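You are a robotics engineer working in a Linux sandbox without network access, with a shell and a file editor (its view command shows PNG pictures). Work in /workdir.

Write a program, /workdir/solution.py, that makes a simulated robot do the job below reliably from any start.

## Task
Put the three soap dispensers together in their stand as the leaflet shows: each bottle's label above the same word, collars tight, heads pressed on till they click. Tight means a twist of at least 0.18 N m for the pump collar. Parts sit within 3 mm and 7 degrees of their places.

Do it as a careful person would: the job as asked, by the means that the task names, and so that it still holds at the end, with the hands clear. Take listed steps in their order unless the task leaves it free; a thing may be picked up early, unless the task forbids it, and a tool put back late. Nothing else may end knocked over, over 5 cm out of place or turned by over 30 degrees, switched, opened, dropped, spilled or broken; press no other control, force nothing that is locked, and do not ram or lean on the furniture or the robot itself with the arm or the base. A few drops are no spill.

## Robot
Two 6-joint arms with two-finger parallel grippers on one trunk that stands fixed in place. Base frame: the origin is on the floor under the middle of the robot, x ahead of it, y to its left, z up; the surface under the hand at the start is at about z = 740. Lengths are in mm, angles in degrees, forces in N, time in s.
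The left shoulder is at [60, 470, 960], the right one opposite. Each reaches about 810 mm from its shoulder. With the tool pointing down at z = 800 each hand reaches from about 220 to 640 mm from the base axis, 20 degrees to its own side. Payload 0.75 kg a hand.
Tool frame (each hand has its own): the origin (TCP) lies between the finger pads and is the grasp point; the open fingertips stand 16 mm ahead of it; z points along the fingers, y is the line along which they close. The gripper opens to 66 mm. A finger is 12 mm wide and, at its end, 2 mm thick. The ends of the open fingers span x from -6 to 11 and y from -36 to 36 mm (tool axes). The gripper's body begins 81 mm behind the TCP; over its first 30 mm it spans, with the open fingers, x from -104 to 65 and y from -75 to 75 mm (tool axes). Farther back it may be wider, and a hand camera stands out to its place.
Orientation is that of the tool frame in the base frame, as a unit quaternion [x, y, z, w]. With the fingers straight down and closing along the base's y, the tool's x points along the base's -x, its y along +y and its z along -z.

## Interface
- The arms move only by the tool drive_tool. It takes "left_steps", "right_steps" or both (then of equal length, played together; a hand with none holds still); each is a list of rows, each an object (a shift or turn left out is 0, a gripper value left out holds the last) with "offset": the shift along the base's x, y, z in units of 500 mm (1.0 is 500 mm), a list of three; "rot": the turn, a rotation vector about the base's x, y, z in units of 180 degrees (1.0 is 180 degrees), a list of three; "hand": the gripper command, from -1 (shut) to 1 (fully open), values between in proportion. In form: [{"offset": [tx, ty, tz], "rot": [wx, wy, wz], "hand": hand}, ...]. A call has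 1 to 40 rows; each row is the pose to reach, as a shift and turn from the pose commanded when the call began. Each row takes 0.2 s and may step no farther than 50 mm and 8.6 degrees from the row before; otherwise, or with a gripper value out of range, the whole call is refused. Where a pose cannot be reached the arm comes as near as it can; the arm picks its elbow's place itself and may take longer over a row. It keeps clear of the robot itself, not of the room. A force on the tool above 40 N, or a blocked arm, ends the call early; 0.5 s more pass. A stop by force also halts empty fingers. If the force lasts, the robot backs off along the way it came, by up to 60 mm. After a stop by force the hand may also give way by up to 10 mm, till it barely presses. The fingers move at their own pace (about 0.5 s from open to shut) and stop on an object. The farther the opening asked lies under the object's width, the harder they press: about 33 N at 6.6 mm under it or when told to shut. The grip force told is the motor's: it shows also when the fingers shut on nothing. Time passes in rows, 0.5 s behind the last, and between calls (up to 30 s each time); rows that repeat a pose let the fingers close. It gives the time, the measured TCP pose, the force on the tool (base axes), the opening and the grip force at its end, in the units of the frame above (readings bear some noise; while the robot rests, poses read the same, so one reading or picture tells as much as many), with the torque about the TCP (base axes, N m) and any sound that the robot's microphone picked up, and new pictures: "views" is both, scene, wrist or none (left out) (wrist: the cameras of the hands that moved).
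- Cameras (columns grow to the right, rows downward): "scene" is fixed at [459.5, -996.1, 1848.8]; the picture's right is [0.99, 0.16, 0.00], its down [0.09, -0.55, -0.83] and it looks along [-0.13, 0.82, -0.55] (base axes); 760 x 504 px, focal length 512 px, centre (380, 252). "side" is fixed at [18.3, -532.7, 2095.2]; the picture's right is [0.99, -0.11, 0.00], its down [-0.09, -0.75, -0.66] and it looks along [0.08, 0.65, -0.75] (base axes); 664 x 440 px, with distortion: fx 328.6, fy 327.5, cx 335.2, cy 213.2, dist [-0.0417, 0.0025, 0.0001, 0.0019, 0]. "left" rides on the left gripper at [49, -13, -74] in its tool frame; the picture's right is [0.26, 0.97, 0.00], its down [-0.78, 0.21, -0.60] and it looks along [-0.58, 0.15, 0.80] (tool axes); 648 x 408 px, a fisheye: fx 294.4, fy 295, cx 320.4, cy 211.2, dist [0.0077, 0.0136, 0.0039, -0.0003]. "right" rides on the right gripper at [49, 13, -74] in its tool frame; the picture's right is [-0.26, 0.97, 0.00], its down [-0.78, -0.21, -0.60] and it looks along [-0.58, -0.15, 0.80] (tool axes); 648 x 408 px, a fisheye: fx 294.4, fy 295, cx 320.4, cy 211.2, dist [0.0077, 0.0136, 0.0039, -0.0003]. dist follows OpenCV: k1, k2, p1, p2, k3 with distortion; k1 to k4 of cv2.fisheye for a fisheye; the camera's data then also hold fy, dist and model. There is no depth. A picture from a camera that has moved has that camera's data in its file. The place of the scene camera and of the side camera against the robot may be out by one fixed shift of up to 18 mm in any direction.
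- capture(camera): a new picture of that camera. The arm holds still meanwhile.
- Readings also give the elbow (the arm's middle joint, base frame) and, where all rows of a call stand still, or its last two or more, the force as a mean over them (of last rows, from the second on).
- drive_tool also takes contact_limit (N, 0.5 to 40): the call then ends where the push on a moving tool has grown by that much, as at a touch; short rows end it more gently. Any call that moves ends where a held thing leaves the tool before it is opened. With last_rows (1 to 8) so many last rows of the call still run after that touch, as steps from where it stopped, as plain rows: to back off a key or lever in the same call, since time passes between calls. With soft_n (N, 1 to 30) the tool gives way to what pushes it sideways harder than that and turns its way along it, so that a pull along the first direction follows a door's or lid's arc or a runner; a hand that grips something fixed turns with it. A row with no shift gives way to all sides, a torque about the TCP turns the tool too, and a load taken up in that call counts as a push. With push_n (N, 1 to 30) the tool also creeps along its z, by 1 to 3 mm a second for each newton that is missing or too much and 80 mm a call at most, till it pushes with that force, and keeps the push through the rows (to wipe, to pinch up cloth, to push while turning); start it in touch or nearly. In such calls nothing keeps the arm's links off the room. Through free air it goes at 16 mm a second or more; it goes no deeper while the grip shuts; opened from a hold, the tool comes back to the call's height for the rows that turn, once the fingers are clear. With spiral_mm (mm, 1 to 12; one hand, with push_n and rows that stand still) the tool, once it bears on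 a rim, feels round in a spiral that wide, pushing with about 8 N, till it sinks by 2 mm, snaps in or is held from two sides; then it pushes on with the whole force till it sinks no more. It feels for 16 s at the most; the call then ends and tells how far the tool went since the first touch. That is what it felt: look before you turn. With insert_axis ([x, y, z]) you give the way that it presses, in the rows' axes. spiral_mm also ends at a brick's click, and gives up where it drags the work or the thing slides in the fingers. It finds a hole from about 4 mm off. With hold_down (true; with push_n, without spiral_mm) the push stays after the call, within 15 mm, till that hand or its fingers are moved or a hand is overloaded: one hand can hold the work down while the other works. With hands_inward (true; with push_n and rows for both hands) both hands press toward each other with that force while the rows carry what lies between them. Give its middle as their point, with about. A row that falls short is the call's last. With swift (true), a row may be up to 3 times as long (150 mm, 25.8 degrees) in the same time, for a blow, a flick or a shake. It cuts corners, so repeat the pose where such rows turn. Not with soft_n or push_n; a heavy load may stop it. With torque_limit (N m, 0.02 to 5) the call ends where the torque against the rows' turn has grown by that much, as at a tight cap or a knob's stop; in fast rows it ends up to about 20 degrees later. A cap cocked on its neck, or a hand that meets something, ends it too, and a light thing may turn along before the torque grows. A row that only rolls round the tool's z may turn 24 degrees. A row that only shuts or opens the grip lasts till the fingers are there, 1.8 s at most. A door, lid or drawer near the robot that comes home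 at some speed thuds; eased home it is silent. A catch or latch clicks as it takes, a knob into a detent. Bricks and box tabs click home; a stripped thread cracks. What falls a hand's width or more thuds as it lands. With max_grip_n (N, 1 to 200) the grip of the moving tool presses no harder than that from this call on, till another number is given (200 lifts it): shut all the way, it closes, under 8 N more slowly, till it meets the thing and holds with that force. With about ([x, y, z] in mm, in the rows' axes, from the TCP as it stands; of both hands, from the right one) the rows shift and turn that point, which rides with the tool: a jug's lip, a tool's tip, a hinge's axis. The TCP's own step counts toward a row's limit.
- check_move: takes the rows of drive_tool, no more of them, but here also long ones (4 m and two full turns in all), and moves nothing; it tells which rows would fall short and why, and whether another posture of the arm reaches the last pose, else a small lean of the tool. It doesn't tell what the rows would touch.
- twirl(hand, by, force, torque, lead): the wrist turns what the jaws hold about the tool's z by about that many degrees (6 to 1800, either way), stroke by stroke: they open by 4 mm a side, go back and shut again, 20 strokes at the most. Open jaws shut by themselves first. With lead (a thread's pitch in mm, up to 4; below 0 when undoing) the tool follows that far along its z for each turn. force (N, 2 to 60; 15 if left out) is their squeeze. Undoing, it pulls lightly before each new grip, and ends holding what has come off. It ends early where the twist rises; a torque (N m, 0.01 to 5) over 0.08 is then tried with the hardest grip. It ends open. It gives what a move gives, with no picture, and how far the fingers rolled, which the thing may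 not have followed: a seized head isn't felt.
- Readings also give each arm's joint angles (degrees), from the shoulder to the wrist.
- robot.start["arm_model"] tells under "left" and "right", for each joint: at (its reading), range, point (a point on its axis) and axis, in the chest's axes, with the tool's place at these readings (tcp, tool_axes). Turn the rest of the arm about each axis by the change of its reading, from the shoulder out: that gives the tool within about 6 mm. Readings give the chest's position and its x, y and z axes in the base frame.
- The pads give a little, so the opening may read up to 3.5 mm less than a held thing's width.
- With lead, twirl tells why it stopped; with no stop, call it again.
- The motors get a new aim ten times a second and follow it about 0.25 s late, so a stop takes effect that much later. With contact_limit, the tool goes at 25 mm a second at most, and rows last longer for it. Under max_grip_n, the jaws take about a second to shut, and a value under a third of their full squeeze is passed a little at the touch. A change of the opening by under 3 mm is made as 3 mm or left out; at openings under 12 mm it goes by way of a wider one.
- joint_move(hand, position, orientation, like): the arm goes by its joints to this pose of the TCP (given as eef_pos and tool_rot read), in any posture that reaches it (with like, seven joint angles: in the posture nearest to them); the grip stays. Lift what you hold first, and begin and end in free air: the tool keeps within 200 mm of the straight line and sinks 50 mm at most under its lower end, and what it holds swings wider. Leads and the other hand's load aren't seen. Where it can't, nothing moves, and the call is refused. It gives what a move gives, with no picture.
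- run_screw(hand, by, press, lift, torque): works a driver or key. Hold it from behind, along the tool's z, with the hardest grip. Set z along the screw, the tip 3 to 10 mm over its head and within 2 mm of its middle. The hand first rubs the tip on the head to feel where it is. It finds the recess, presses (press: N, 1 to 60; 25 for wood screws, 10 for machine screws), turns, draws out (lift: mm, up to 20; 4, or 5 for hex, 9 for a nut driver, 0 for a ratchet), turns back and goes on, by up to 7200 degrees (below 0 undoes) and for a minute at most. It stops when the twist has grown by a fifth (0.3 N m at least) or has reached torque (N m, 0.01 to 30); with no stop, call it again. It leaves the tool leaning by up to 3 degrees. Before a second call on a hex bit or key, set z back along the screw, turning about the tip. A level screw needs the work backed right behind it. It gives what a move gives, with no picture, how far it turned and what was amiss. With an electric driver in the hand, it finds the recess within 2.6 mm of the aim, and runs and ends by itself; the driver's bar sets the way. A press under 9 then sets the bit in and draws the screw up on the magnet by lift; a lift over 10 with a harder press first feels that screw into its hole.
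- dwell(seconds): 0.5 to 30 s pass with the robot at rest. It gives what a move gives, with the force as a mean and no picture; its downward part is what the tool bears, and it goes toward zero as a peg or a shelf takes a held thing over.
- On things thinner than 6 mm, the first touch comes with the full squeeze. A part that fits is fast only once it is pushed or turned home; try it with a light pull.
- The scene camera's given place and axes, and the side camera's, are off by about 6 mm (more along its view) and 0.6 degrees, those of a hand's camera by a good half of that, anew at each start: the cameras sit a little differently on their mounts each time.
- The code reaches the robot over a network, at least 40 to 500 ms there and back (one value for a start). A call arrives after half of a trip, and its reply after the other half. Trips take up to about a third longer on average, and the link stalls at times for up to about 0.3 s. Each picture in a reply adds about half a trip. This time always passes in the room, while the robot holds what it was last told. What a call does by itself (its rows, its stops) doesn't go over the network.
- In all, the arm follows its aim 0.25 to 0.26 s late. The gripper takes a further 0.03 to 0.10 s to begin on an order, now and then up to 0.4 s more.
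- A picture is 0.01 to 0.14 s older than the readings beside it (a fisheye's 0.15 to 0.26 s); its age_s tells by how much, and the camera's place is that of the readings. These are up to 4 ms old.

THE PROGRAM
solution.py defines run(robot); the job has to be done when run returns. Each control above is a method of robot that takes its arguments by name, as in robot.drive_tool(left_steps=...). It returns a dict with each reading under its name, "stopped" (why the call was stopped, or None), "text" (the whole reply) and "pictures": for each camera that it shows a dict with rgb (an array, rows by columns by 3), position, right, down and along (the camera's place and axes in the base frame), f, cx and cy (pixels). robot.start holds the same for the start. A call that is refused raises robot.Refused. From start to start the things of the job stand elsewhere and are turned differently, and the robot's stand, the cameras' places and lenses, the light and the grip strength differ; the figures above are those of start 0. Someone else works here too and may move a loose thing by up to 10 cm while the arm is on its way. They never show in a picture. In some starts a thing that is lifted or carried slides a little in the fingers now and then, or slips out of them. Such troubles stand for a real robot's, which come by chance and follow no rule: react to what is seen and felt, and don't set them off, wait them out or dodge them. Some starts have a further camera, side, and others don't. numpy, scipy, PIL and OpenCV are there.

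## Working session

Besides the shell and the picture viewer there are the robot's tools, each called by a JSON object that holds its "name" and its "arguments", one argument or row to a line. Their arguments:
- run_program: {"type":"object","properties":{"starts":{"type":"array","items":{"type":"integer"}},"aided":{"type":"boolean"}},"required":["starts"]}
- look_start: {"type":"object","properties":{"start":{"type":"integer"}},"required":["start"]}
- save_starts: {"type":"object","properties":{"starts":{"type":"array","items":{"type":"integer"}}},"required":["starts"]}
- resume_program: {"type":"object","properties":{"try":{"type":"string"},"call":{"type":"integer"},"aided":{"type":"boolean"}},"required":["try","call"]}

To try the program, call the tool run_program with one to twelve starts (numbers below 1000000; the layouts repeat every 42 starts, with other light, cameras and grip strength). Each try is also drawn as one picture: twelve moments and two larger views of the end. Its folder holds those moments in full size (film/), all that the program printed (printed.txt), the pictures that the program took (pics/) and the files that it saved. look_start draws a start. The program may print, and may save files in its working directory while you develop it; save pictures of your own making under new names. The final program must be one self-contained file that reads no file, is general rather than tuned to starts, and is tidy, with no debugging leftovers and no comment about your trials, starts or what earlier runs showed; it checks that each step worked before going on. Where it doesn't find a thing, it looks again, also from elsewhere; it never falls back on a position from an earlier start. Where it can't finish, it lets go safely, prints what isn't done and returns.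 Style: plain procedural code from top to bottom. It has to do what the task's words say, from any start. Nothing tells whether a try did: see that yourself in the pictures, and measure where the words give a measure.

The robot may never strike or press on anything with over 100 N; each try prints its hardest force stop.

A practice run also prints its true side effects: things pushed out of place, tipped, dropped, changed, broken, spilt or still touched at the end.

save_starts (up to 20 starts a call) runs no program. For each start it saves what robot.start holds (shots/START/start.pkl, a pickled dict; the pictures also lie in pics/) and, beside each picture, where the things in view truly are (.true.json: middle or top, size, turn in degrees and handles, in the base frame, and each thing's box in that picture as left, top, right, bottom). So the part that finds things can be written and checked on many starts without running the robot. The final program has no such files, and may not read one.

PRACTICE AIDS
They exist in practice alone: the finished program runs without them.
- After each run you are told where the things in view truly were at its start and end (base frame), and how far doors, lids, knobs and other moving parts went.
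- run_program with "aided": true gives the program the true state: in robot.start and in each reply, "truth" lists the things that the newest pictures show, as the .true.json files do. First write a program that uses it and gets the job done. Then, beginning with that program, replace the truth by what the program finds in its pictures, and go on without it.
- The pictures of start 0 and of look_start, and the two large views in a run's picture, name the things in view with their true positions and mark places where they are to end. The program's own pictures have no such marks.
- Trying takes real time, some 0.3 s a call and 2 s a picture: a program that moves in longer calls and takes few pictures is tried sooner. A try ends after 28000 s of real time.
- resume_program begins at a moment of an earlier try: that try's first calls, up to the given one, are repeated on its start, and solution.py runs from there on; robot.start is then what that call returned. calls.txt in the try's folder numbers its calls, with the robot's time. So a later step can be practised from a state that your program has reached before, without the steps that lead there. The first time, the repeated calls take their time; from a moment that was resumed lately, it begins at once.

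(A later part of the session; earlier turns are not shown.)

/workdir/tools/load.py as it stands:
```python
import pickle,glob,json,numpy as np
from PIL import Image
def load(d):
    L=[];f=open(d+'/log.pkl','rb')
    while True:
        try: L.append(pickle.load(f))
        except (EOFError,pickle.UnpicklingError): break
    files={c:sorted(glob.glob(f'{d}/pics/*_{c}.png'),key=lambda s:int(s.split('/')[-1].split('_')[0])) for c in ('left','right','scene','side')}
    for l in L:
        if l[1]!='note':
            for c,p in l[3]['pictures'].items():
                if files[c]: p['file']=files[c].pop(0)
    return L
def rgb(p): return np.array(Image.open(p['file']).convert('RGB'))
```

```bash
cd /workdir; cat src/k_run.py src/e_room.py src/f_plan.py
```

```text
# ---------------------------------------------------------------- the job

MOST_TROUBLES = 24


def check_stack(pocket):
    """Look closely at a dispenser's top part, or at its empty pocket."""
    stack = S['stacks'][pocket]
    if stack:
        inspect(stack[-1], stack, [])
    else:
        locate_stand(look_round(middle_of(of_kind('stand')[0]), 2, 150))


def is_slack(stack):
    return len(stack) > 3 and not stack[3]['tight']


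def undone(stack):
    extras = (('tightening', is_slack), ('turning the spout', points_astray))
    return [*STEPS[len(stack):], *(name for name, lacks in extras if lacks(stack))]


def next_move():
    """Do the one thing that the job needs next."""
    kind = STEPS[min(len(stack) for stack in S['stacks']) % len(STEPS)]
    holding = [hand for hand in HANDS if S['held'][hand] is not None]
    slack, astray = (list(filter(test, S['stacks'])) for test in (is_slack, points_astray))
    ready = of_kind('stand') and of_kind('rack') and len(of_kind('bottle')) == 3 and loose_parts(kind)
    if holding:
        put_back(holding[0])
    elif astray:
        aim_spout(astray[0])
    elif S['lost'] or not ready or S['surveys'] < 2 and not all_known() and not S['stacks'][0]:
        look_again()
    elif S['doubt']:
        check_stack(S['doubt'].pop())
    elif not any(S['stacks']) and not stand_in_reach(of_kind('stand')[0]):
        bring_stand()
    elif slack:
        tighten(slack[0])
    else:
        install(kind)


def run(robot):
    first_views = prepare(robot)
    for _ in range(130):
        if not any(map(undone, S['stacks'])) or S['troubles'] > MOST_TROUBLES or S['surveys'] > 6:
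            break
        try:
            if first_views:
                views, first_views = first_views, None
                search(views)
            next_move()
        except Trouble as trouble:
            print('Trying again, as %s.' % trouble)
            S['troubles'] += 1
            S['failed'] += [(hand, place_of(hand), pose(hand)[1]) for hand in HANDS]
    for hand in HANDS * 2:
        try:
            if S['held'][hand] is not None:
                put_back(hand)
            if S['held'][OTHER[hand]] is None:
                return_rack()
            park(hand)
        except Trouble as trouble:
            print('While clearing the hands, %s.' % trouble)
    for pocket, stack in enumerate(S['stacks'], 1):
        print('Dispenser %d: %s' % (pocket, 'not done: ' + ', '.join(undone(stack)) if undone(stack) else 'done'))


# ---------------------------------------------------------------- keeping clear of the room

FINGER_POINTS = np.vstack([np.linspace(low, high, count, endpoint=False).reshape(-1, 3)
                           for low, high, count in zip(FINGER, FINGER[1:], (7, 2, 1, 2))])
# The fingers' rail, the box on one side of it and the camera on the other.
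PALM_POINTS = np.vstack([box_points((-28, 20), (-75, 75), (-100, -76), step=31),
                         box_points((0, 50), (-25, 25), (-35, 0), step=36) @ rot_y(25).T + [-105, 0, -92],
                         box_points((42, 67), (-24, 24), (-92, -69), step=30)])
ARM_RADIUS = 42
# The front and the top of the robot's own base.
BASE_CORNER = np.array([185, 842])
BOARD_THICKNESS = 12
WRIST_REACH = 598


def middle_of(thing):
    return on_thing(thing, thing['middle'])


def is_among(thing, things):
    return any(thing is other for other in things)


def of_kind(kind, things=None):
    return [thing for thing in (S['things'] if things is None else things) if thing['kind'] == kind]


def standing_things(skip=()):
    return [thing for thing in S['things'] if not is_among(thing, [*skip, *S['held'].values()])]


def inside_board(points):
    """How far points lie inside the board's edges, seen from above."""
    return (SHAPES['board']['blocks'][0][1] - abs(in_thing(S['board'], points)))[..., :2].min(-1)


def ground_under(points, margin=0):
    return S['board']['p'][2] - BOARD_THICKNESS * (inside_board(points) < -margin)


def over_ground(points):
    """Heights over the board or the table, with a slope for the step between them."""
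    return points[:, 2] - S['board']['p'][2] - np.clip(2 * inside_board(points) + 2, -BOARD_THICKNESS, 0)


def from_leaflets(points):
    return (points - S['leaflets'][0]) @ S['leaflets'][1]


def from_things(points, things, radius=0.):
    """The least distance between some balls and the things or the leaflets, up to 30 mm."""
    radius = np.broadcast_to(radius, len(points))
    least = min(30, (from_leaflets(points) - radius).min())
    for thing in things:
        near = norm(points - middle_of(thing)) - radius < thing['radius'] + least
        if near.any():
            least = min(least, (distance(thing['shape'], in_thing(thing, points[near])) - radius[near]).min())
    return least


def hand_points(gap):
    finger = FINGER_POINTS + [0, gap / 2, 0]
    return np.vstack([finger, finger * [1, -1, 1], PALM_POINTS])


def arm_balls(hand, q, gap):
    """Middles and radii of balls that stand for the hand and the forearm."""
    elbow, wrist, p, R, _ = links(hand, q + S['offset'][hand])
    points = hand_points(gap) @ R.T + p
    balls = np.vstack([np.linspace(p - 135 * R[:, 2], wrist, 3), np.linspace(wrist, elbow, 6)[1:]])
    return np.vstack([points, balls]), np.r_[np.zeros(len(points)), np.full(len(balls), ARM_RADIUS)]


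def clearance(hand, q, gap, things):
    """How far the arm stays above the ground, and from all else."""
    points, radius = arm_balls(hand, q, gap)
    from_base = (box_distance(points[:, ::2] - BASE_CORNER) - radius).min()
    return (over_ground(points) - radius).min(), min(from_base, from_things(points, things, radius))


def lifted(hand, q, level):
    """The same way of the tool with all that it carries above a level, drawn in from the leaflets and full stretch."""
    p, R = forward(hand, q + S['offset'][hand])
    points, load = hand_points(opening(hand)), S['held'][hand]
    if load is not None:
        points = np.vstack([points, on_thing(load['hold'], load['skin'])])
    points = points @ R.T + p
    rise = max(0, level - points[:, 2].min())
    p = p + rise * UP
    away = S['leaflets'][1] * [1, 1, 0]
    p = p + away / norm(away) ** 2 * np.clip(25 - from_leaflets(points + rise * UP).min(), 0, rise / 2)
    wrist = p - WRIST_TO_TCP * R[:, 2] - shoulder(hand)
    reach = max(WRIST_REACH, norm(wrist - rise * UP))
    p = p - unit(wrist * [1, 1, 0]) * max(0, norm(wrist[:2]) - np.sqrt(reach ** 2 - wrist[2] ** 2))
    higher = inverse(hand, p, R)
    return q if higher is None or rise == 0 else np.clip(higher - S['offset'][hand], JOINT_LOW, JOINT_HIGH)


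def safe_level():
    tops = [on_thing(thing, thing['skin'])[:, 2].max() for thing in standing_things()]
    return max(tops + [S['board']['p'][2] + 118]) + 22


def follow(hand, corners, **options):
    """Along a row of close postures, at an even pace with a gentle start and end."""
    corners, load = np.array([S['q'][hand], *corners]), S['held'][hand]
    speed = 14 if load is not None and load['kind'] == 'rack' else 33
    frames = [forward(hand, q) for q in corners]
    steps = [max(norm(a[0] - b[0]) / speed, norm(rotvec(a[1] @ b[1].T)) / 6.5, abs(turn).max() / 11, 1e-6)
             for a, b, turn in zip(frames, frames[1:], np.diff(corners, axis=0))]
    along = np.r_[0, np.cumsum(steps)]
    for count in range(1, 400):
        pace = np.minimum(1, np.minimum(.4 * np.arange(1, count + 1), .2 * np.arange(count, 0, -1)))
        if pace.sum() >= along[-1]:
            break
    marks = np.cumsum(pace) / pace.sum() * along[-1]
    path = list(np.transpose([np.interp(marks, along, column) for column in corners.T])) + [corners[-1]]
    while len(path) > 40 and drive({hand: path[:30]})['whole']:
        path = path[29:]
    if len(path) <= 40 and drive({hand: path}, **options)['whole']:
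        trim_aim(hand, corners[-1])
    unhindered(S['reply'])
    if norm(forward(hand, S['q'][hand])[0] - frames[-1][0]) > 25:
        raise Trouble('the %s arm did not get to its goal' % hand)


def rising(hand, q, level):
    low = forward(hand, q)[0][2] - 110
    return [lifted(hand, q, height) for height in np.linspace(min(low, level), level, 16)]


def rise(hand, **options):
    follow(hand, rising(hand, S['q'][hand], safe_level()), **options)


def cross(hand, goal, **options):
    """Up over everything, across, and down to a posture."""
    start, level = S['q'][hand], safe_level()
    across = [lifted(hand, q, level) for q in np.linspace(start, goal, 24)]
    follow(hand, rising(hand, start, level) + across + rising(hand, goal, level)[::-1] + [goal], **options)


def parking(hand):
    return joints_for(hand, np.array([270, -470. * SIDE[hand], 990]), tool_frame(-10 * SIDE[hand]))


def is_parked(hand):
    return abs(parking(hand) - S['q'][hand]).max() < 5


def park(hand):
    if not is_parked(hand):
        cross(hand, parking(hand))


def travel(hand, goal, **options):
    if goal is None:
        raise Trouble('the %s arm does not reach there' % hand)
    park(OTHER[hand])
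    cross(hand, goal, **options)


# ---------------------------------------------------------------- choosing how to hold a thing and where to put it

# Width between the pads, height of the pads' contact on the thing, the fingertips' lead over that contact, squeeze.
GRIPS = {'bottle': (49.8, 76, 9, 200), 'seal': (24.2, 7.7, 3.2, 14), 'pump': (11.8, 12, 6, 200),
         'collar': (34.2, 11.5, 6.5, 200), 'spring': (16.8, 10.5, 5, 12), 'head': (26, 16, 6, 200),
         'rack': (36, 71, 9, 200)}
GRIP_YAWS = {'bottle': (0, 90, 180, -90), 'rack': (90, -90),
             'head': [side + yaw for yaw in (0, 20, -20, 38, -38, 50, -50) for side in (0, 180)]}
# A head that lies on its side is taken from the spout's tip to the back of its cap.
LENGTHWISE_YAWS = (90, -90, 78, -78, 102, -102)
LENGTHWISE = {'contact': np.array([11.7, 0, 16]), 'width': 49.4, 'gap': 63, 'rough': False}
SPINS = range(-180, 180, 15)
TILTS = (0, 12, -12, 24, -24, 35, -35, 45, -45, 55)
STEEP_TILTS = (-55, 68, -68, 80, -80, 90, -90, 105, -105, 120, -120, 135, -135, 150, -150, 180)
# Let go at this lean, a thing still rights itself.
RIGHTING = {'bottle': 10, 'seal': 38, 'collar': 34, 'spring': 24, 'head': 20}


def contact_on_tool(thing):
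    return np.array([2.5, 0, 16 - GRIPS[thing['kind']][2]])


def tilt_of(R):
    return np.degrees(np.arccos(np.clip(R[2, 2], -1, 1)))


def is_tilted(thing):
    return bool(tilt_of(thing['R']) > 8)


def is_askew(thing):
    """Whether it is not taken standing, by a planned grip."""
    return is_tilted(thing) or thing['rough']


def nearer_hand(point):
    return min(HANDS, key=lambda hand: norm(point - shoulder(hand)))


def raised(thing, p, R):
    """How much higher than at p the pads have to touch a thing for the fingers to clear the ground."""
    points = (hand_points(thing['gap']) - contact_on_tool(thing)) @ R.T + p
    return max(0, 2 - over_ground(points).min())


def approach(thing, R):
    return -R[:, 2] if is_askew(thing) else UP


def pose_cost(hand, p, R, point, gap, things, away, limit=np.inf):
    """How awkward it is to reach a pose of the tool from that far away; infinite where it can't be done."""
    postures = []
    for place in (p, p + away):
        postures.append(joints_for(hand, place, R, point, 2))
        if postures[-1] is None:
            return np.inf
    low, high = postures
    tight = np.minimum(postures - JOINT_LOW, JOINT_HIGH - postures).min(0)
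    cost = np.maximum(0, 14 - tight).sum() + max(0, 60 - low[2]) + abs(low[[3, 5]]).sum() / 40
    cost += sum(25 for other, place, axes in S['failed'] if other == hand and norm(place - p) < 110
                and np.trace(axes.T @ R) > 2.85)
    least = 12
    for q, width in ((low, gap), ((low + high) / 2, gap), (high, 66)):
        if cost + 3 * (12 - least) > limit:
            return np.inf
        above, beside = clearance(hand, q, width, things)
        least = min(least, beside)
        if above < 1.5 or least < 2:
            return np.inf
    return cost + 3 * (12 - least)


def cheapest(hand, thing, options, things, lift, limit):
    """The best of some options (cost, place of the pads' contact, tool axes) under a limit, or None."""
    best = None
    for cost, p, R in sorted(options, key=lambda option: option[0]):
        if cost >= limit:
            break
        rise_by = raised(thing, p, R)
        if rise_by < max(6.5 * is_askew(thing), 1.2 * GRIPS[thing['kind']][2]):
            cost += 6 * rise_by + (0 if is_askew(thing) else 25 * max(0, rise_by - 1.5))
            away = lift * UP if lift else 45 * approach(thing, R)
            cost += pose_cost(hand, p + rise_by * UP, R, contact_on_tool(thing), thing['gap'], things, away,
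                              limit - cost)
            if cost < limit:
                limit, best = cost, (cost, p, R)
    return best


def apart_from(point, things):
    """The things, but for those of a dispenser that stands at this point."""
    stacked = [part for stack in S['stacks'] for part in stack if norm((stack[0]['p'] - point)[:2]) < 30]
    return [thing for thing in things if not is_among(thing, stacked)]


def planned_grips(thing):
    """The extra cost, the pinch and the tool's axes in the thing's of each grip. A round thing takes any of several."""
    kind, (width, height) = thing['kind'], GRIPS[thing['kind']][:2]
    across = {'contact': height * UP, 'width': width, 'gap': min(66, width + 14), 'rough': False}
    for tilt in TILTS + STEEP_TILTS * is_tilted(thing):
        for yaws in [[yaw] for yaw in GRIP_YAWS[kind]] if kind in GRIP_YAWS else [SPINS]:
            # A finger hides a pump from a camera that looks straight down, and a spout is in the way of a slanting grip.
            slant = abs((yaws[0] + 90) % 180 - 90) * (kind == 'head')
            extra = 40 * (kind == 'pump' and tilt < -15) + max(0, slant - 30) * (1 + 2 * is_tilted(thing))
            yield extra, across, [tool_frame(yaw, tilt) for yaw in yaws]
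        for yaw in LENGTHWISE_YAWS if kind == 'head' and is_tilted(thing) else ():
            yield 0, LENGTHWISE, [tool_frame(yaw, tilt)]


def rough_grips(thing):
    """Grips from any side, with the width that the pads would meet. Square ones that can't miss cost least."""
    sweep, levels = box_points((-8, 8), (-40, 40), (-9, 9), step=2.1), (thing['middle'][2], GRIPS[thing['kind']][1])
    for tilt, lean, yaw, level in itertools.product(TILTS, (0, 15, -15), SPINS, levels):
        p, R = on_thing(thing, level * UP), tool_frame(yaw, tilt) @ rot([lean, 0, 0])
        if all(joints_for(hand, p, R) is None for hand in HANDS):
            continue
        for _ in range(2):
            near = sweep[distance(thing['shape'], in_thing(thing, p + sweep @ R.T)) < .5]
            met = near[(abs(near[:, 0]) < 3) & (near[:, 2] < 4), 1]
            if len(met) < 10:
                break
            span, p = np.ptp(near[:, 1]), p + R[:, 1] * (near[:, 1].min() + near[:, 1].max()) / 2
            p = p + raised(dict(thing, gap=span + 11), p, R) * UP
        else:
            skew, aside = tilt_of(thing['R'].T @ R[:, [2, 0, 1]]) % 90, norm(np.cross(p - on_thing(thing, level * UP), R[:, 1]))
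            pinch = {'contact': in_thing(thing, p), 'width': np.ptp(met), 'gap': min(66, span + 11), 'rough': True}
            if aside < 9:
                yield 2 * min(skew, 90 - skew) + 7 * (span - np.ptp(met)) + aside ** 2 + span / 2, pinch, [thing['R'].T @ R]


def plan_transfer(thing, grips, places, others, beside, lift, limit=np.inf):
    """The cheapest hand, grip and goal for moving a thing. For a grip, places() gives the options at the goal."""
    drawn_out = 85 if thing['kind'] == 'pump' and not is_tilted(thing) else 0
    others, best = apart_from(thing['p'], others), {'cost': limit}
    for (extra, pinch, tools), hand in itertools.product(grips(thing), HANDS):
        held = dict(thing, **pinch)
        options = [(extra + tilt_of(-thing['R'] @ R) / 2, on_thing(held, held['contact']), thing['R'] @ R) for R in tools]
        start = cheapest(hand, held, options, others, drawn_out, best['cost'])
        if start:
            options = [(start[0] + cost + tilt_of(-R), p, R) for cost, p, R in places(held, tools[0])]
            end = cheapest(hand, held, options, beside, lift, best['cost'])
            if end:
                grip = thing['R'].T @ start[2]
                R = end[2] @ grip.T
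                best = {'cost': end[0], 'hand': hand, 'grip': grip, 'pinch': pinch, 'p': end[1] - R @ held['contact'], 'R': R}
    return best if 'hand' in best else {'cost': np.inf}


def room_round(spots, things):
    return np.min([distance(thing['shape'], in_thing(thing, spots + 3 * UP)) for thing in things], 0)


def free_spots(thing, others, ghosts):
    """Level spots with room round them that are handy for one arm or for both, and how awkward each is."""
    spots = box_points((200, 620), (-560, 640), (0, 0), step=14)[::2]
    spots[:, 2] = ground_under(spots)
    width = {'bottle': 35, 'head': 30}.get(thing['kind'], thing['radius'])
    width = max(width, thing['radius']) if is_tilted(thing) else width
    rim = (width + 12) * np.array([rot_z(angle)[:, 0] for angle in range(0, 360, 45)])
    level = (inside_board(spots) > width + 8) | (inside_board(spots) < -width - 20)
    level &= over_table(spots[:, None] + rim).all(1) & (from_leaflets(spots) > 90)
    room = room_round(spots, others + ghosts) - width
    tall = room_round(spots, [other for other in others + ghosts[-1:] if other['kind'] in ('bottle', 'stand', 'rack')])
    crowding = np.maximum(0, 40 - room) + np.maximum(0, 75 - tall) + 15 * (inside_board(spots) < 0)
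    crowding[~level | (room < 22)] = np.inf
    reach = np.array([norm((spots - shoulder(hand))[:, :2]) for hand in HANDS])
    awkward = (np.maximum(0, reach - 500) + np.maximum(0, 340 - reach)) / 4
    chosen = []
    for cost in [*awkward, awkward.sum(0)] * 2:
        cost = cost + crowding + norm((spots - thing['p'])[:, :2]) / 80
        for _, spot in chosen:
            cost[norm(spots - spot) < 55] = np.inf
        if cost.min() < np.inf:
            chosen.append((crowding[cost.argmin()] + awkward.min(0)[cost.argmin()], spots[cost.argmin()]))
    return chosen


def contact_at_rest(held, R):
    """Where the pads touch a thing that rests, turned so, with its middle over the origin."""
    return R @ (held['contact'] - held['middle']) * [1, 1, 0] + ((held['contact'] - held['skin']) @ R[2]).max() * UP


def plan_relay(thing, others, onward=None, ghosts=()):
    """A transfer to a free spot, from which the onward plan costs little. The thing ends upright if that can be."""
    kind, spots = thing['kind'], free_spots(thing, others, list(ghosts))

    @functools.cache
    def upright_rests():
        rests = []
        for (cost, spot), yaws in itertools.product(spots, [[yaw] for yaw in SPINS[::2]] if kind in GRIP_YAWS else [SPINS]):
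            ahead = onward(dict(thing, p=spot, R=rot_z(yaws[0])), others)['cost'] if onward else 0
            rests += [(cost + 2 * ahead, spot, yaw) for yaw in yaws if ahead < np.inf]
        return rests

    def standing(held, grip):
        for lean in np.linspace(-1, 1, 5) * RIGHTING[kind] if is_tilted(thing) else [0]:
            R = rot(lean * grip[:, 1])
            if tilt_of(-R @ grip) < 95:
                contact = contact_at_rest(held, R)
                yield from ((cost + 1.5 * abs(lean), spot + rot_z(yaw) @ contact, rot_z(yaw) @ R @ grip)
                            for cost, spot, yaw in upright_rests())

    def lying(held, grip):
        for (cost, spot), lean, turn in itertools.product(spots, (85, -85, 70, -70, 100, -100), (0, 20, -20)):
            R = rot(lean * grip[:, 1])
            contact, yaw = contact_at_rest(held, R), heading(shoulder(nearer_hand(spot)) - spot) - heading(R[:, 2]) + turn
            cost += abs(turn) + abs(abs(lean) - 85) + 3 * contact[2] + 40 * abs(R[2, 0]) * (kind == 'head')
            yield cost, spot + rot_z(yaw) @ contact, rot_z(yaw) @ R @ grip
    plan = plan_transfer(thing, planned_grips, standing, others, others, 45) if kind in RIGHTING else {'cost': np.inf}
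    if plan['cost'] == np.inf and is_tilted(thing):
        plan = plan_transfer(thing, planned_grips, lying, others, others, 45)
    return plan


def plan_retrieval(thing, others):
    """For a small part that no planned grip reaches: any grip, to lay it in the open as it lay, its top toward a shoulder."""
    if thing['kind'] in ('bottle', 'pump'):
        return {'cost': np.inf}
    spots = free_spots(thing, others, [])

    def as_it_lay(held, grip):
        for (cost, spot), yaw in itertools.product(spots, SPINS):
            R = rot_z(yaw) @ thing['R']
            toward = unit((shoulder(nearer_hand(spot)) - spot) * [1, 1, 0]) @ R[:, 2]
            yield cost + 30 * (1 - toward), spot + contact_at_rest(held, R), R @ grip
    return plan_transfer(thing, rough_grips, as_it_lay, others, others, 45)
```

```bash
cd /workdir; cat tools/h.py; cat exp/dev.py; cat exp/p1.py; cat tools/devlog.py
```

```text
import sys,pickle,json,time,os,glob
os.environ['OPENBLAS_NUM_THREADS']='1'
for _f in sorted(glob.glob('/workdir/src/*.py')): exec(compile(open(_f).read(),_f,'exec'))
exec(open('/workdir/tools/load.py').read())
np.set_printoptions(precision=2,suppress=True,linewidth=200)
def reset():
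    S.clear(); S.update({k:{} for k in ('q','aim','mount','view')},snaps=0,held=dict.fromkeys(HANDS),failed=[])
    for k,n in (('offset',6),('slack',6),('shift',3),('lean',3)): S[k]={h:np.zeros(n) for h in HANDS}
def replay(d,upto=10**9,frm=0):
    reset(); V=[]; L=load(d)
    for l in L:
        if l[1]=='note' or l[0]>upto: continue
        o=l[3]
        if 'left_eef_pos' not in o: continue
        for c,p in o['pictures'].items():
            if c in HANDS: p['rgb']=rgb(p)
        take(o)
        for h in HANDS:
            if h in o['pictures']: v=S['view'][h]; v['n']=l[0]; v['file']=o['pictures'][h]['file']; V.append(v)
    return L,V
def truths(L):
    T={}
    for l in L:
        if l[1]!='note':
            for t in l[3].get('truth') or []: T.setdefault((t['name'],tuple(t['centre'])),t)
    return list(T.values())
def show(ims,cols,name='a',sc=1.,r=True):
    ims=[cv2.resize(np.ascontiguousarray(i[::-1,::-1] if r else i),None,fx=sc,fy=sc,interpolation=cv2.INTER_CUBIC) if sc!=1 else (i[::-1,::-1] if r else i) for i in ims]
    ims=[np.dstack([i]*3) if i.ndim==2 else i for i in ims]
    h=max(i.shape[0] for i in ims);w=max(i.shape[1] for i in ims);M=np.zeros((h*-(-len(ims)//cols),w*cols,3),np.uint8)
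    for k,i in enumerate(ims): M[k//cols*h:k//cols*h+i.shape[0],k%cols*w:k%cols*w+i.shape[1]]=np.clip(i,0,255)
    Image.fromarray(M).save(f'/workdir/view/{name}.png')
def calibrated(d,upto=10**9,nsurvey=10):
    L,V=replay(d,upto); f=d+'/cal.pkl'
    if os.path.exists(f): S.update(pickle.load(open(f,'rb')))
    else:
        Vs=[v for v in V if v['n']<=nsurvey]; calibrate(Vs,matched_rays(Vs)); pickle.dump({k:S[k] for k in ('offset','shift','lean')},open(f,'wb'))
    for v in V: aim_view(v)
    return L,V
def rectify(v,c,half,px,up=UP):
    """virtual pinhole looking at c, with world-up up; half-width in mm at c"""
    w=unit(c-v['eye']); r=unit(np.cross(w,up)) if abs(w@up)<.97 else unit(np.cross(w,v['axes'][:,1])); dn=np.cross(w,r); s=np.linspace(-half,half,px)
    return cv2.remap(v['rgb'],*project(v,c+s[None,:,None]*r+s[:,None,None]*dn).astype(np.float32).transpose(2,0,1),cv2.INTER_CUBIC)
KIND={'seal':'seal','collar':'collar','spring':'spring','head':'head','soap':'pump','bottle':'bottle','stand':'stand'}
def from_truth(t):
    k=[v for n,v in KIND.items() if n in t['name']][0]; p=np.array(t['centre'],float); p[2]=t['foot_top_z'][0] if k!='pump' else t['foot_top_z'][1]-29
    yaw=(t['yaw'] or 0)+(-90 if k in('stand','bottle','head') else 0)
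    return new_thing(k,p,rot_z(yaw))
def overlay(v,things,c,half,px,covers=()):
    im=rectify(v,c,half,px); w=unit(c-v['eye']); r=unit(np.cross(w,UP)) if abs(w@UP)<.97 else unit(np.cross(w,v['axes'][:,1])); dn=np.cross(w,r)
    for t in things:
        P=seen_outline(t,v,covers)[0]-v['eye']; P=P/(P@w)[:,None]*norm(c-v['eye']); uv=(np.stack([P@r,P@dn],1)/half+1)/2*(px-1)
        for u in uv.round().astype(int):
            if 0<=u[0]<px and 0<=u[1]<px: im[u[1],u[0]]=(0,255,255)
    return im
def logged(d):
    L,V=replay(d); S.update([l[3] for l in L if l[1]=='note' and l[2]=='cal'][0])
    for v in V: aim_view(v)
    return L,V
def view_at(V,n,h=None): return [v for v in V if v['n']<=n and (h is None or v['hand']==h)][-1]
def survey_of(d):
    """calibrated survey views and the start's truth"""
    r=int(os.path.basename(d)[:3])
    if r==8: L,V=calibrated(d,12,12); n=12
    elif r==9: L,V=calibrated(d,10,12); n=10
    else:
        n=[l[0] for l in load(d) if l[1]=='note' and l[2]=='cal'][0]; L,V=replay(d,n); S.update([l[3] for l in L if l[1]=='note' and l[2]=='cal'][0])
        for v in V: aim_view(v)
    T=[]
    for t in truths([l for l in L if l[0]<=n]):
        if not any(u['name']==t['name'] and norm(np.subtract(u['centre'],t['centre']))<6 for u in T): T.append(t)
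    return V,T
def all_runs():
    D={}
    for d in sorted(glob.glob('/workdir/runs/0*')):
        if 8<=int(os.path.basename(d)[:3])<=14: D.setdefault(int(d.split('start')[1])%42,[]).append(d)
    return D
def rebuilt(t): return dict(new_thing(t['kind'],t['p'],t['R']),**t) if 'kind' in t else t
def searched(d):
    """log, all views, with the run's calibration and room"""
    L,V=replay(d); S.update([l[3] for l in L if l[1]=='note' and l[2]=='cal'][0]); S['things']=[]
    for v in V: aim_view(v)
    return L,V
def true_near(L,n,p,r=30):
    for l in L[::-1]:
        if l[1]!='note' and l[0]<=n:
            c=[t for t in l[3].get('truth') or [] if norm(np.subtract(t['centre'],p)[:2])<r and 'leaflet' not in t['name'] and 'board' not in t['name']]
            if c: return min(c,key=lambda t:norm(np.subtract(t['centre'],p)[:2]))
def scene_at(d,n):
    """state of a run at its last search up to call n"""
    reset(); L=load(d); sc=[l[3] for l in L if l[1]=='note' and l[2] in('scene','end') and l[0]<=n][-1]
    S.update(sc); S['things']=[rebuilt(t) for t in sc['things']]; S.update(failed=[],empty=[],troubles=0)
    st=of_kind('stand')[0]; S['stacks']=[sorted([t for t in S['things'] if t['kind'] in STEPS and norm((t['p']-on_thing(st,[0,k*PITCH,0]))[:2])<9],key=lambda t:STEPS.index(t['kind'])) for k in(-1,0,1)]
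    return L
def why(t,tilts=None):
    others=standing_things([t]); c=on_thing(t,contact_on_thing(t))
    for h in HANDS:
        for tilt in tilts or TILTS+STEEP_TILTS*is_tilted(t):
            best=None
            for yaw in GRIP_YAWS.get(t['kind'],SPINS):
                R=t['R']@tool_frame(yaw,tilt); r=raised(t,c,R); q=joints_for(h,c+r*UP,R,contact_on_tool(t),2); q2=joints_for(h,c+r*UP+45*approach(t,R),R,contact_on_tool(t),2)
                if q is None or q2 is None: continue
                a,b=clearance(h,q,wide_gap(t),others); a2,b2=clearance(h,q2,66,others); k=min(b,b2,8)-r
                if best is None or k>best[0]: best=k,'%s tilt %d yaw %d raised %.1f ground %.1f beside %.1f %.1f q3 %.0f q5 %.0f'%(h[0],tilt,yaw,r,a,b,b2,q[2],q[4])
            if best: print('   ',best[1])
KIND={'seal':'seal','collar':'collar','spring':'spring','head':'head','soap':'pump','bottle':'bottle','stand':'stand','board':'rack'}
def log(*a):
    with open('dev.txt','a') as f: f.write(' '.join(map(str,['%d %.0fs'%(S['robot'].n,S['reply']['clock']),*a]))+'\n')
def extra(o): return [l[:150] for l in o['text'].splitlines() if not l.startswith(('left_','right_','clock','chest','left joints','right joints','stops so far','head pan'))]
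def bare(t): return {k:v for k,v in t.items() if k not in('views','on','shape','pieces','skin')}
def truth_of(t):
    c=[u for u in S['robot'].truth or [] if 'leaflet' not in u['name'] and [v for n,v in KIND.items() if n in u['name']][:1]==[t['kind']]]
    if not c: return None
    u=min(c,key=lambda u:norm(u['centre']-middle_of(t))); return 'T',[int(x) for x in u['centre'][:2]],u['yaw'],u['tilt'] or 0,u['foot_top_z']
def say(t): return '%s%s %s yaw %.0f tilt %.0f'%(t['kind'],t.get('colour','')[:1],t['p'].round(1),heading(t['R'][:,0]),tilt_of(t['R'])) if 'kind' in t else '-'
def scene(tag): S['robot'].note(tag,dict({k:S[k] for k in ('offset','shift','lean','mount','board','leaflets','table','wood')},things=[bare(t) for t in S['things']]))
def traced(name,after=None,before=None):
    f=globals()[name]
    def g(*a,**k):
        if before: before(*a,**k)
        r=f(*a,**k)
        if after: after(r,*a,**k)
        return r
    globals()[name]=g
traced('find_pose',lambda r,kinds,spot,views,known,names,tilts:(log('pose',spot[:2],kinds,len(tilts),say(r),'merit %.2f score %.2f'%(r['merit'],r.get('score',0))),S['robot'].note('pose',(kinds,spot,names,tilts,bare(r),[bare(t) for t in known]))))
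traced('look_round',lambda r,p,*a,**k:log('looked',p,[(v['hand'],int(norm(v['eye']-p))) for v in r]))
traced('play',lambda r,aims,gaps,**k:extra(r) and log('  !',extra(r)))
traced('search',lambda r,v:(log('searched',len(S['things']),'cpu %.0f'%_tm.process_time()),scene('scene')))
traced('find_leaflets',lambda r,*a:(scene('cal'),log('room cpu %.0f'%_tm.process_time())))
def dv(t): return '%s %s s%.2f'%(say(t),truth_of(t),t.get('score',0))
def pl(p): return 'inf' if p['cost']==np.inf else '%s cost %.0f grip %.0f/%.0f'%(p['hand'],p['cost'],heading(-p['grip'][:,0]),tilt_of(-p['grip'])*np.sign(-p['grip'][2,0]+1e-9))
_fit=fit
def fit(t,views,spread,*a,**k):
    import sys
    r=_fit(t,views,spread,*a,**k); who=sys._getframe(1).f_code.co_name
    if who in('<genexpr>','fit_anew') and len(a)<2: who=sys._getframe(2).f_code.co_name
    if who in('pick','look_at_load','look_at_seat','inspect','set_down','tighten','pull','locate_stand','look_at_collar','aim_spout','find_on_seats','check_stack'):
        log('   ',who,t['kind'],'d',(r['p']-t['p']).round(1),rotvec(r['R']@t['R'].T).round(1),'s%.2f/%d'%(r['score'],r['count']),truth_of(r) or '')
        S['robot'].note('fit',(who,bare(t),bare(r),[v['hand'] for v in views],spread))
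    return r
traced('fit_part',before=lambda t,k,p:log('FIT',dv(t),'pocket',k,pl(p),'cpu %.0f'%_tm.process_time()))
traced('relay',before=lambda t,p:log('RELAY',dv(t),pl(p),'to',p['p'].round(),'lean %.0f'%tilt_of(p['R']),'cpu %.0f'%_tm.process_time()))
traced('pull',before=lambda w:log('PULL',dv(w[0]),'to',say(w[-1])))
traced('plan_pull',lambda r,w:log('   ',pl(r),r['contact'],r['count']))
traced('haul',lambda r,h,p,R,f:log('    haul',(place_of(h,STAND_CONTACT)-p).round(1),rotvec(pose(h)[1]@R.T).round(1),f.round(),opening(h),'F',np.round(r.get(h+'_ft_force',0))))
traced('tighten',before=lambda s:log('TIGHTEN',dv(s[3])))
traced('turn_collar',lambda r,h,c,a,s,**k:log('    turn %.0f'%c['turned'],'twist %.2f'%twist_felt(h),opening(h),(place_of(h,np.array([0,0,16.]))-c['p']).round(1),'STOP' if r else ''))
traced('carry_to',lambda r,h,p,R,level=0.,speed=10,within=0.:log('    carry %.0f'%p[2],(place_of(h,on_thing(S['held'][h]['hold'],level*UP))-p-level*R[:,2]).round(1)))
traced('is_gripping',lambda r,h,w:log('    grip',opening(h),r))
traced('put_back',before=lambda h:log('PUT BACK',h))
traced('look_again',before=lambda:log('LOOK AGAIN',S['lost']))
traced('bear_down',lambda r,h,f,*a,**k:log('    press',f,place_of(h)[2].round(1)))
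traced('look_for_label',lambda r,b:log('    label',b['colour'],b['label'].round(2)))
_print=print
def print(*a):
    log('##',*a)
    if a[0].startswith('Disp'): _print(*a)
MOST_TROUBLES=9
_run=run
def run(robot):
    try: _run(Logged(robot))
    finally: scene('end')
    if S['robot'].truth: final_report()
def final_report():
    st=of_kind('stand')
    if st and any(S['stacks']):
        for k in (-1,1): look_round(on_thing(st[0],[0,45*k,110]),1,130)
        for h in HANDS: park(h)
_trim=trim_aim
def trim_aim(h,goal):
    (p,R),(g,G)=forward(h,S['q'][h]),forward(h,goal); S['robot'].note('trim',(h,p-g,rotvec(G.T@R),S['trims'][h],goal))
    if norm(p-g)>6: log('   trim',h,(p-g).round(1),S['trims'][h])
    _trim(h,goal)
_nm0=next_move
def next_move():
    if S['reply']['clock']>2500 and not any(t is not None for t in S['held'].values()): log('CAP'); S['troubles']=99; return
    _nm0()
traced('aim_spout',before=lambda s:log('AIM %.1f'%spout_error(s[-1])))
traced('fit_anew',lambda r,t,*a:t['kind']=='head' and log('    anew yaw %.0f -> %.0f s%.2f'%(heading(t['R'][:,0]),heading(r['R'][:,0]),r['score'])))
_hoist=hoist
def hoist(h,a):
    global play
    p0=place_of(h); _p=play
    def play(*b,**k):
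        r=_p(*b,**k); log('    hoist',(place_of(h)-p0).round(1),(S['aim'][h]-S['q'][h]).round(1),'F',np.round(r.get(h+'_ft_force',0))); return r
    try: _hoist(h,a)
    finally: play=_p
import pickle as _pk, time as _tm
np.set_printoptions(precision=2,suppress=True,linewidth=200)
class Logged:
    def __init__(s,robot):
        s.r=robot; s.Refused=robot.Refused; s.start=robot.start; s.f=open('log.pkl','wb'); s.n=0; s.truth=robot.start.get('truth'); s.put('start',{},robot.start); s.last=robot.start
    def put(s,name,kw,o):
        d={k:v for k,v in o.items() if k not in('pictures',)}
        d['pictures']={c:{k:v for k,v in p.items() if k!='rgb'} for c,p in o.get('pictures',{}).items()}
        _pk.dump((s.n,name,kw,d,_tm.time(),_tm.process_time()),s.f); s.f.flush()
    def note(s,tag,data):
        _pk.dump((s.n,'note',tag,data,_tm.time(),_tm.process_time()),s.f); s.f.flush()
    def __getattr__(s,name):
        def f(**kw):
            o=getattr(s.r,name)(**kw); s.n+=1; s.put(name,kw,o)
            if 'truth' in o: s.truth=o['truth']
            s.last=o
            return o
        return f
```

```bash
cd /workdir; cat src/b_motion.py; ls runs/024_start1268 | head -20
```

```text
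# ---------------------------------------------------------------- moving the arms

# Degrees that each joint gives under one N m.
GIVE = np.array([.18, .18, .16, .55, .55, .55])
TIP = np.array([3., 0., 16.])


def take(reply):
    """Keep a reply's readings and hand pictures."""
    S['reply'] = reply
    S['snaps'] += 'snap' in reply.get('text', '').partition('heard')[2]
    for hand in HANDS:
        R = Rotation.from_quat(reply[hand + '_tool_rot']).as_matrix()
        q = inverse(hand, np.array(reply[hand + '_eef_pos']), R)
        if q is not None:
            S['q'][hand] = q
        if hand in reply.get('pictures', {}):
            keep_view(hand, reply['pictures'][hand])
    return reply


def pose(hand):
    return forward(hand, S['q'][hand] + S['offset'][hand])


def place_of(hand, point=TIP):
    p, R = pose(hand)
    return p + R @ point


def opening(hand):
    return S['reply'][hand + '_opening']


def joints_for(hand, p, R, point=TIP, margin=0.):
    """Joint readings that bring a point of the tool to p, or None where the arm can't."""
    q = inverse(hand, p - R @ point, R)
    if q is None:
        return None
    q = q - S['offset'][hand]
    return q if np.all((q > JOINT_LOW + margin) & (q < JOINT_HIGH - margin)) else None


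def sag_and_friction(hand, q):
    """How far each joint's command has to lead it to bear the arm's weight, and how much more to move it."""
    arm, tool = (np.degrees(jacobian(hand, q, point)[2]) / 500 for point in links(hand, q)[1:3])
    sag = arm * [0, 1.15, .69, 0, 0, 0] + (tool - arm) * [0, 0, .22, 1.36, .53, 0]
    return sag, np.array([.12, max(.3, .95 * abs(arm[1]) - .1), .38, .1, .14, .15])


def guess_aim(hand):
    """Where the command lies isn't told. At first, and after a move that was cut short, it is taken from the readings."""
    S['aim'][hand] = S['q'][hand] + sag_and_friction(hand, S['q'][hand])[0]
    S['trims'][hand] = 0


def trim_aim(hand, goal):
    """What the tool missed a goal by in free air tells how its command differs from the one reckoned."""
    (p, R), (goal_p, goal_R), (aim_p, aim_R) = (forward(hand, q) for q in (S['q'][hand], goal, S['aim'][hand]))
    S['trims'][hand] = count = min(S['trims'][hand] + 1, 8)
    aim = inverse(hand, aim_p + (p - goal_p) / count, aim_R @ rot(rotvec(goal_R.T @ R) / count))
    S['aim'][hand] = S['aim'][hand] if aim is None else aim


def play(aims, gaps, **options):
    """Send commanded postures as rows, with an opening for each row (None holds it)."""
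    for hand, postures in aims.items():
        p0, R0 = forward(hand, S['aim'][hand])
        options[hand + '_steps'] = rows = []
        for q, gap in zip(postures, gaps):
            p, R = forward(hand, q)
            rows.append({'offset': ((p - p0) / 500).tolist(), 'rot': (rotvec(R @ R0.T) / 180).tolist()})
            if gap is not None:
                rows[-1]['hand'] = float(np.clip(gap / 33 - 1, -1, 1))
    try:
        reply = take(S['robot'].drive_tool(**options))
    except S['robot'].Refused as why:
        for hand in aims:
            guess_aim(hand)
        raise Trouble('a move was refused: %s' % why)
    reply['whole'] = not reply['stopped'] and 'out of reach' not in reply['text']
    for hand, postures in aims.items():
        S['aim'][hand] = postures[-1]
        if not reply['whole']:
            guess_aim(hand)
    return reply


def unhindered(reply):
    if reply['stopped']:
        raise Trouble('a move ended early: %s' % reply['stopped'])


def drive(paths, gap=None, late=False, **options):
    """Play joint paths, leading each joint by its sag and friction. Late: the fingers move only at the end."""
    count = max(len(path) for path in paths.values())
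    aims = {}
    for hand, path in paths.items():
        last, aims[hand] = S['q'][hand], []
        sag = sag_and_friction(hand, last)[0]
        strain = S['aim'][hand] - last - sag
        for q in list(path) + [path[-1]] * (count - len(path)):
            sag, friction = sag_and_friction(hand, q)
            step = q - last
            most = np.minimum(12 * abs(step), 1.2) * (abs(step) > 1e-3)
            strain = strain + np.clip(friction * np.sign(step) - strain, -most, most)
            aims[hand].append(q + sag + strain)
            last = q
    return play(aims, [None if late else gap] * (count - 1) + [gap], **options)


def paced(hand, joints_at, speed):
    """Rows along a way (share 0 to 1) that start and end gently and keep within a row's limits."""
    for count in range(1, 39):
        share = np.arange(count + 1) / count
        share = share - .75 * np.sin(2 * np.pi * share) / (2 * np.pi)
        path = [joints_at(s) for s in share]
        if any(q is None for q in path):
            return None
        frames = [forward(hand, q) for q in path]
        if all(norm(a[0] - b[0]) < speed and norm(rotvec(a[1] @ b[1].T)) < 6.5 for a, b in zip(frames, frames[1:])):
            return path[1:]
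    return []


def swing_path(hand, goal, speed):
    """By the joints, but with the fingertips never under the lower end."""
    start = S['q'][hand]
    heights = [forward(hand, q)[0][2] for q in (start, goal)]

    def joints_at(share):
        q = start + share * (goal - start)
        p, R = forward(hand, q)
        level = inverse(hand, p + UP * max(0, np.interp(share, [0, 1], heights) - p[2]), R)
        return q if level is None else level
    return paced(hand, joints_at, speed)


def swing(goals, speed=34, **options):
    paths = {hand: swing_path(hand, q, speed) for hand, q in goals.items()}
    if not all(paths.values()):
        swing({hand: (S['q'][hand] + q) / 2 for hand, q in goals.items()}, speed)
        return swing(goals, speed, **options)
    return drive({hand: path + path[-1:] for hand, path in paths.items()}, **options)


def line_path(hand, p, R, point, speed):
    p0, R0 = place_of(hand, point), pose(hand)[1]
    turn = rotvec(R @ R0.T)
    return paced(hand, lambda s: joints_for(hand, p0 + s * (p - p0), rot(s * turn) @ R0, point, -6), speed)


def slide(hand, p, R, point=TIP, speed=25, **options):
    """A point of the tool goes straight to p."""
    path = line_path(hand, p, R, point, speed)
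    if not path:
        raise Trouble('the %s arm has no straight way there' % hand)
    return drive({hand: path + path[-1:]}, **options)


def settle(hand, p, R, point=TIP, across=.7, along=1.5, tries=5):
    """Small corrections. The shoulder sticks and jumps, so the other joints make them where they can."""
    for _ in range(tries):
        here, now = place_of(hand, point), pose(hand)[1]
        miss, turn = p - here, rotvec(R @ now.T)
        if norm(miss[:2]) < across and abs(miss[2]) < along and norm(turn) < 1.8:
            return True
        weight = np.array([2 / across, 2 / across, 2 / along, 1, 1, 1])
        J = jacobian(hand, S['q'][hand] + S['offset'][hand], here) * weight[:, None]
        wanted, best = np.r_[miss, turn] * weight, None
        for held, cost in (([], 4.), ([1], 1.), ([1, 2], 0.)):
            free = J.copy()
            free[:, held] = 0
            step = np.linalg.solve(free.T @ free + .05 * np.eye(6), free.T @ wanted)
            cost += norm(free @ step - wanted) ** 2
            if best is None or cost < best[0]:
                best = cost, step
        drive({hand: [S['q'][hand] + np.clip(best[1], -1.5, 1.5)] * 2})
    return norm((p - place_of(hand, point))[:2]) < across


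def hold_still(hand, gap=None, firm=1., **options):
    """Take the strain out of the arm, but for a share of what friction holds; then open or shut the fingers."""
    sag, friction = sag_and_friction(hand, S['q'][hand])
    start, rest = S['aim'][hand], S['q'][hand] + sag
    eased = rest + np.clip(start - rest, -firm * friction, firm * friction)
    strain = abs(eased - start).max()
    postures = [*np.linspace(start, eased, 2 + int(strain / 2))[1:]] + [eased] * (1 + (strain > .3))
    return play({hand: postures}, [None] * (len(postures) - 1) + [gap], **options)


def bear_down(hand, force, point, depth=0., **options):
    """Press a point of the tool straight down: each joint is led by as much as it gives under that force."""
    here, R = place_of(hand, point), pose(hand)[1]
    q = joints_for(hand, here - depth * UP, R, point, -20)
    torque = -force * np.degrees(jacobian(hand, q + S['offset'][hand], here)[2]) / 1000
    sag, friction = sag_and_friction(hand, q)
    goal = q + sag + GIVE * torque + friction * np.clip(torque, -1, 1)
    postures = np.linspace(S['aim'][hand], goal, 2 + int(force / 6))[1:]
    return play({hand: [*postures, goal]}, [None] * (len(postures) + 1), **options)


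def roll(hand, angle, step=22, **options):
    """Turn the last joint alone, clockwise as the tool looks."""
    start, count = S['aim'][hand], int(abs(angle) / step) + 1
    postures = np.linspace(start, start + [0, 0, 0, 0, 0, SIDE[hand] * angle], count + 1)[1:]
    return play({hand: postures}, [None] * count, **options)
calls.txt
dev.txt
film
film.png
log.pkl
pics
printed.txt
solution.py
```

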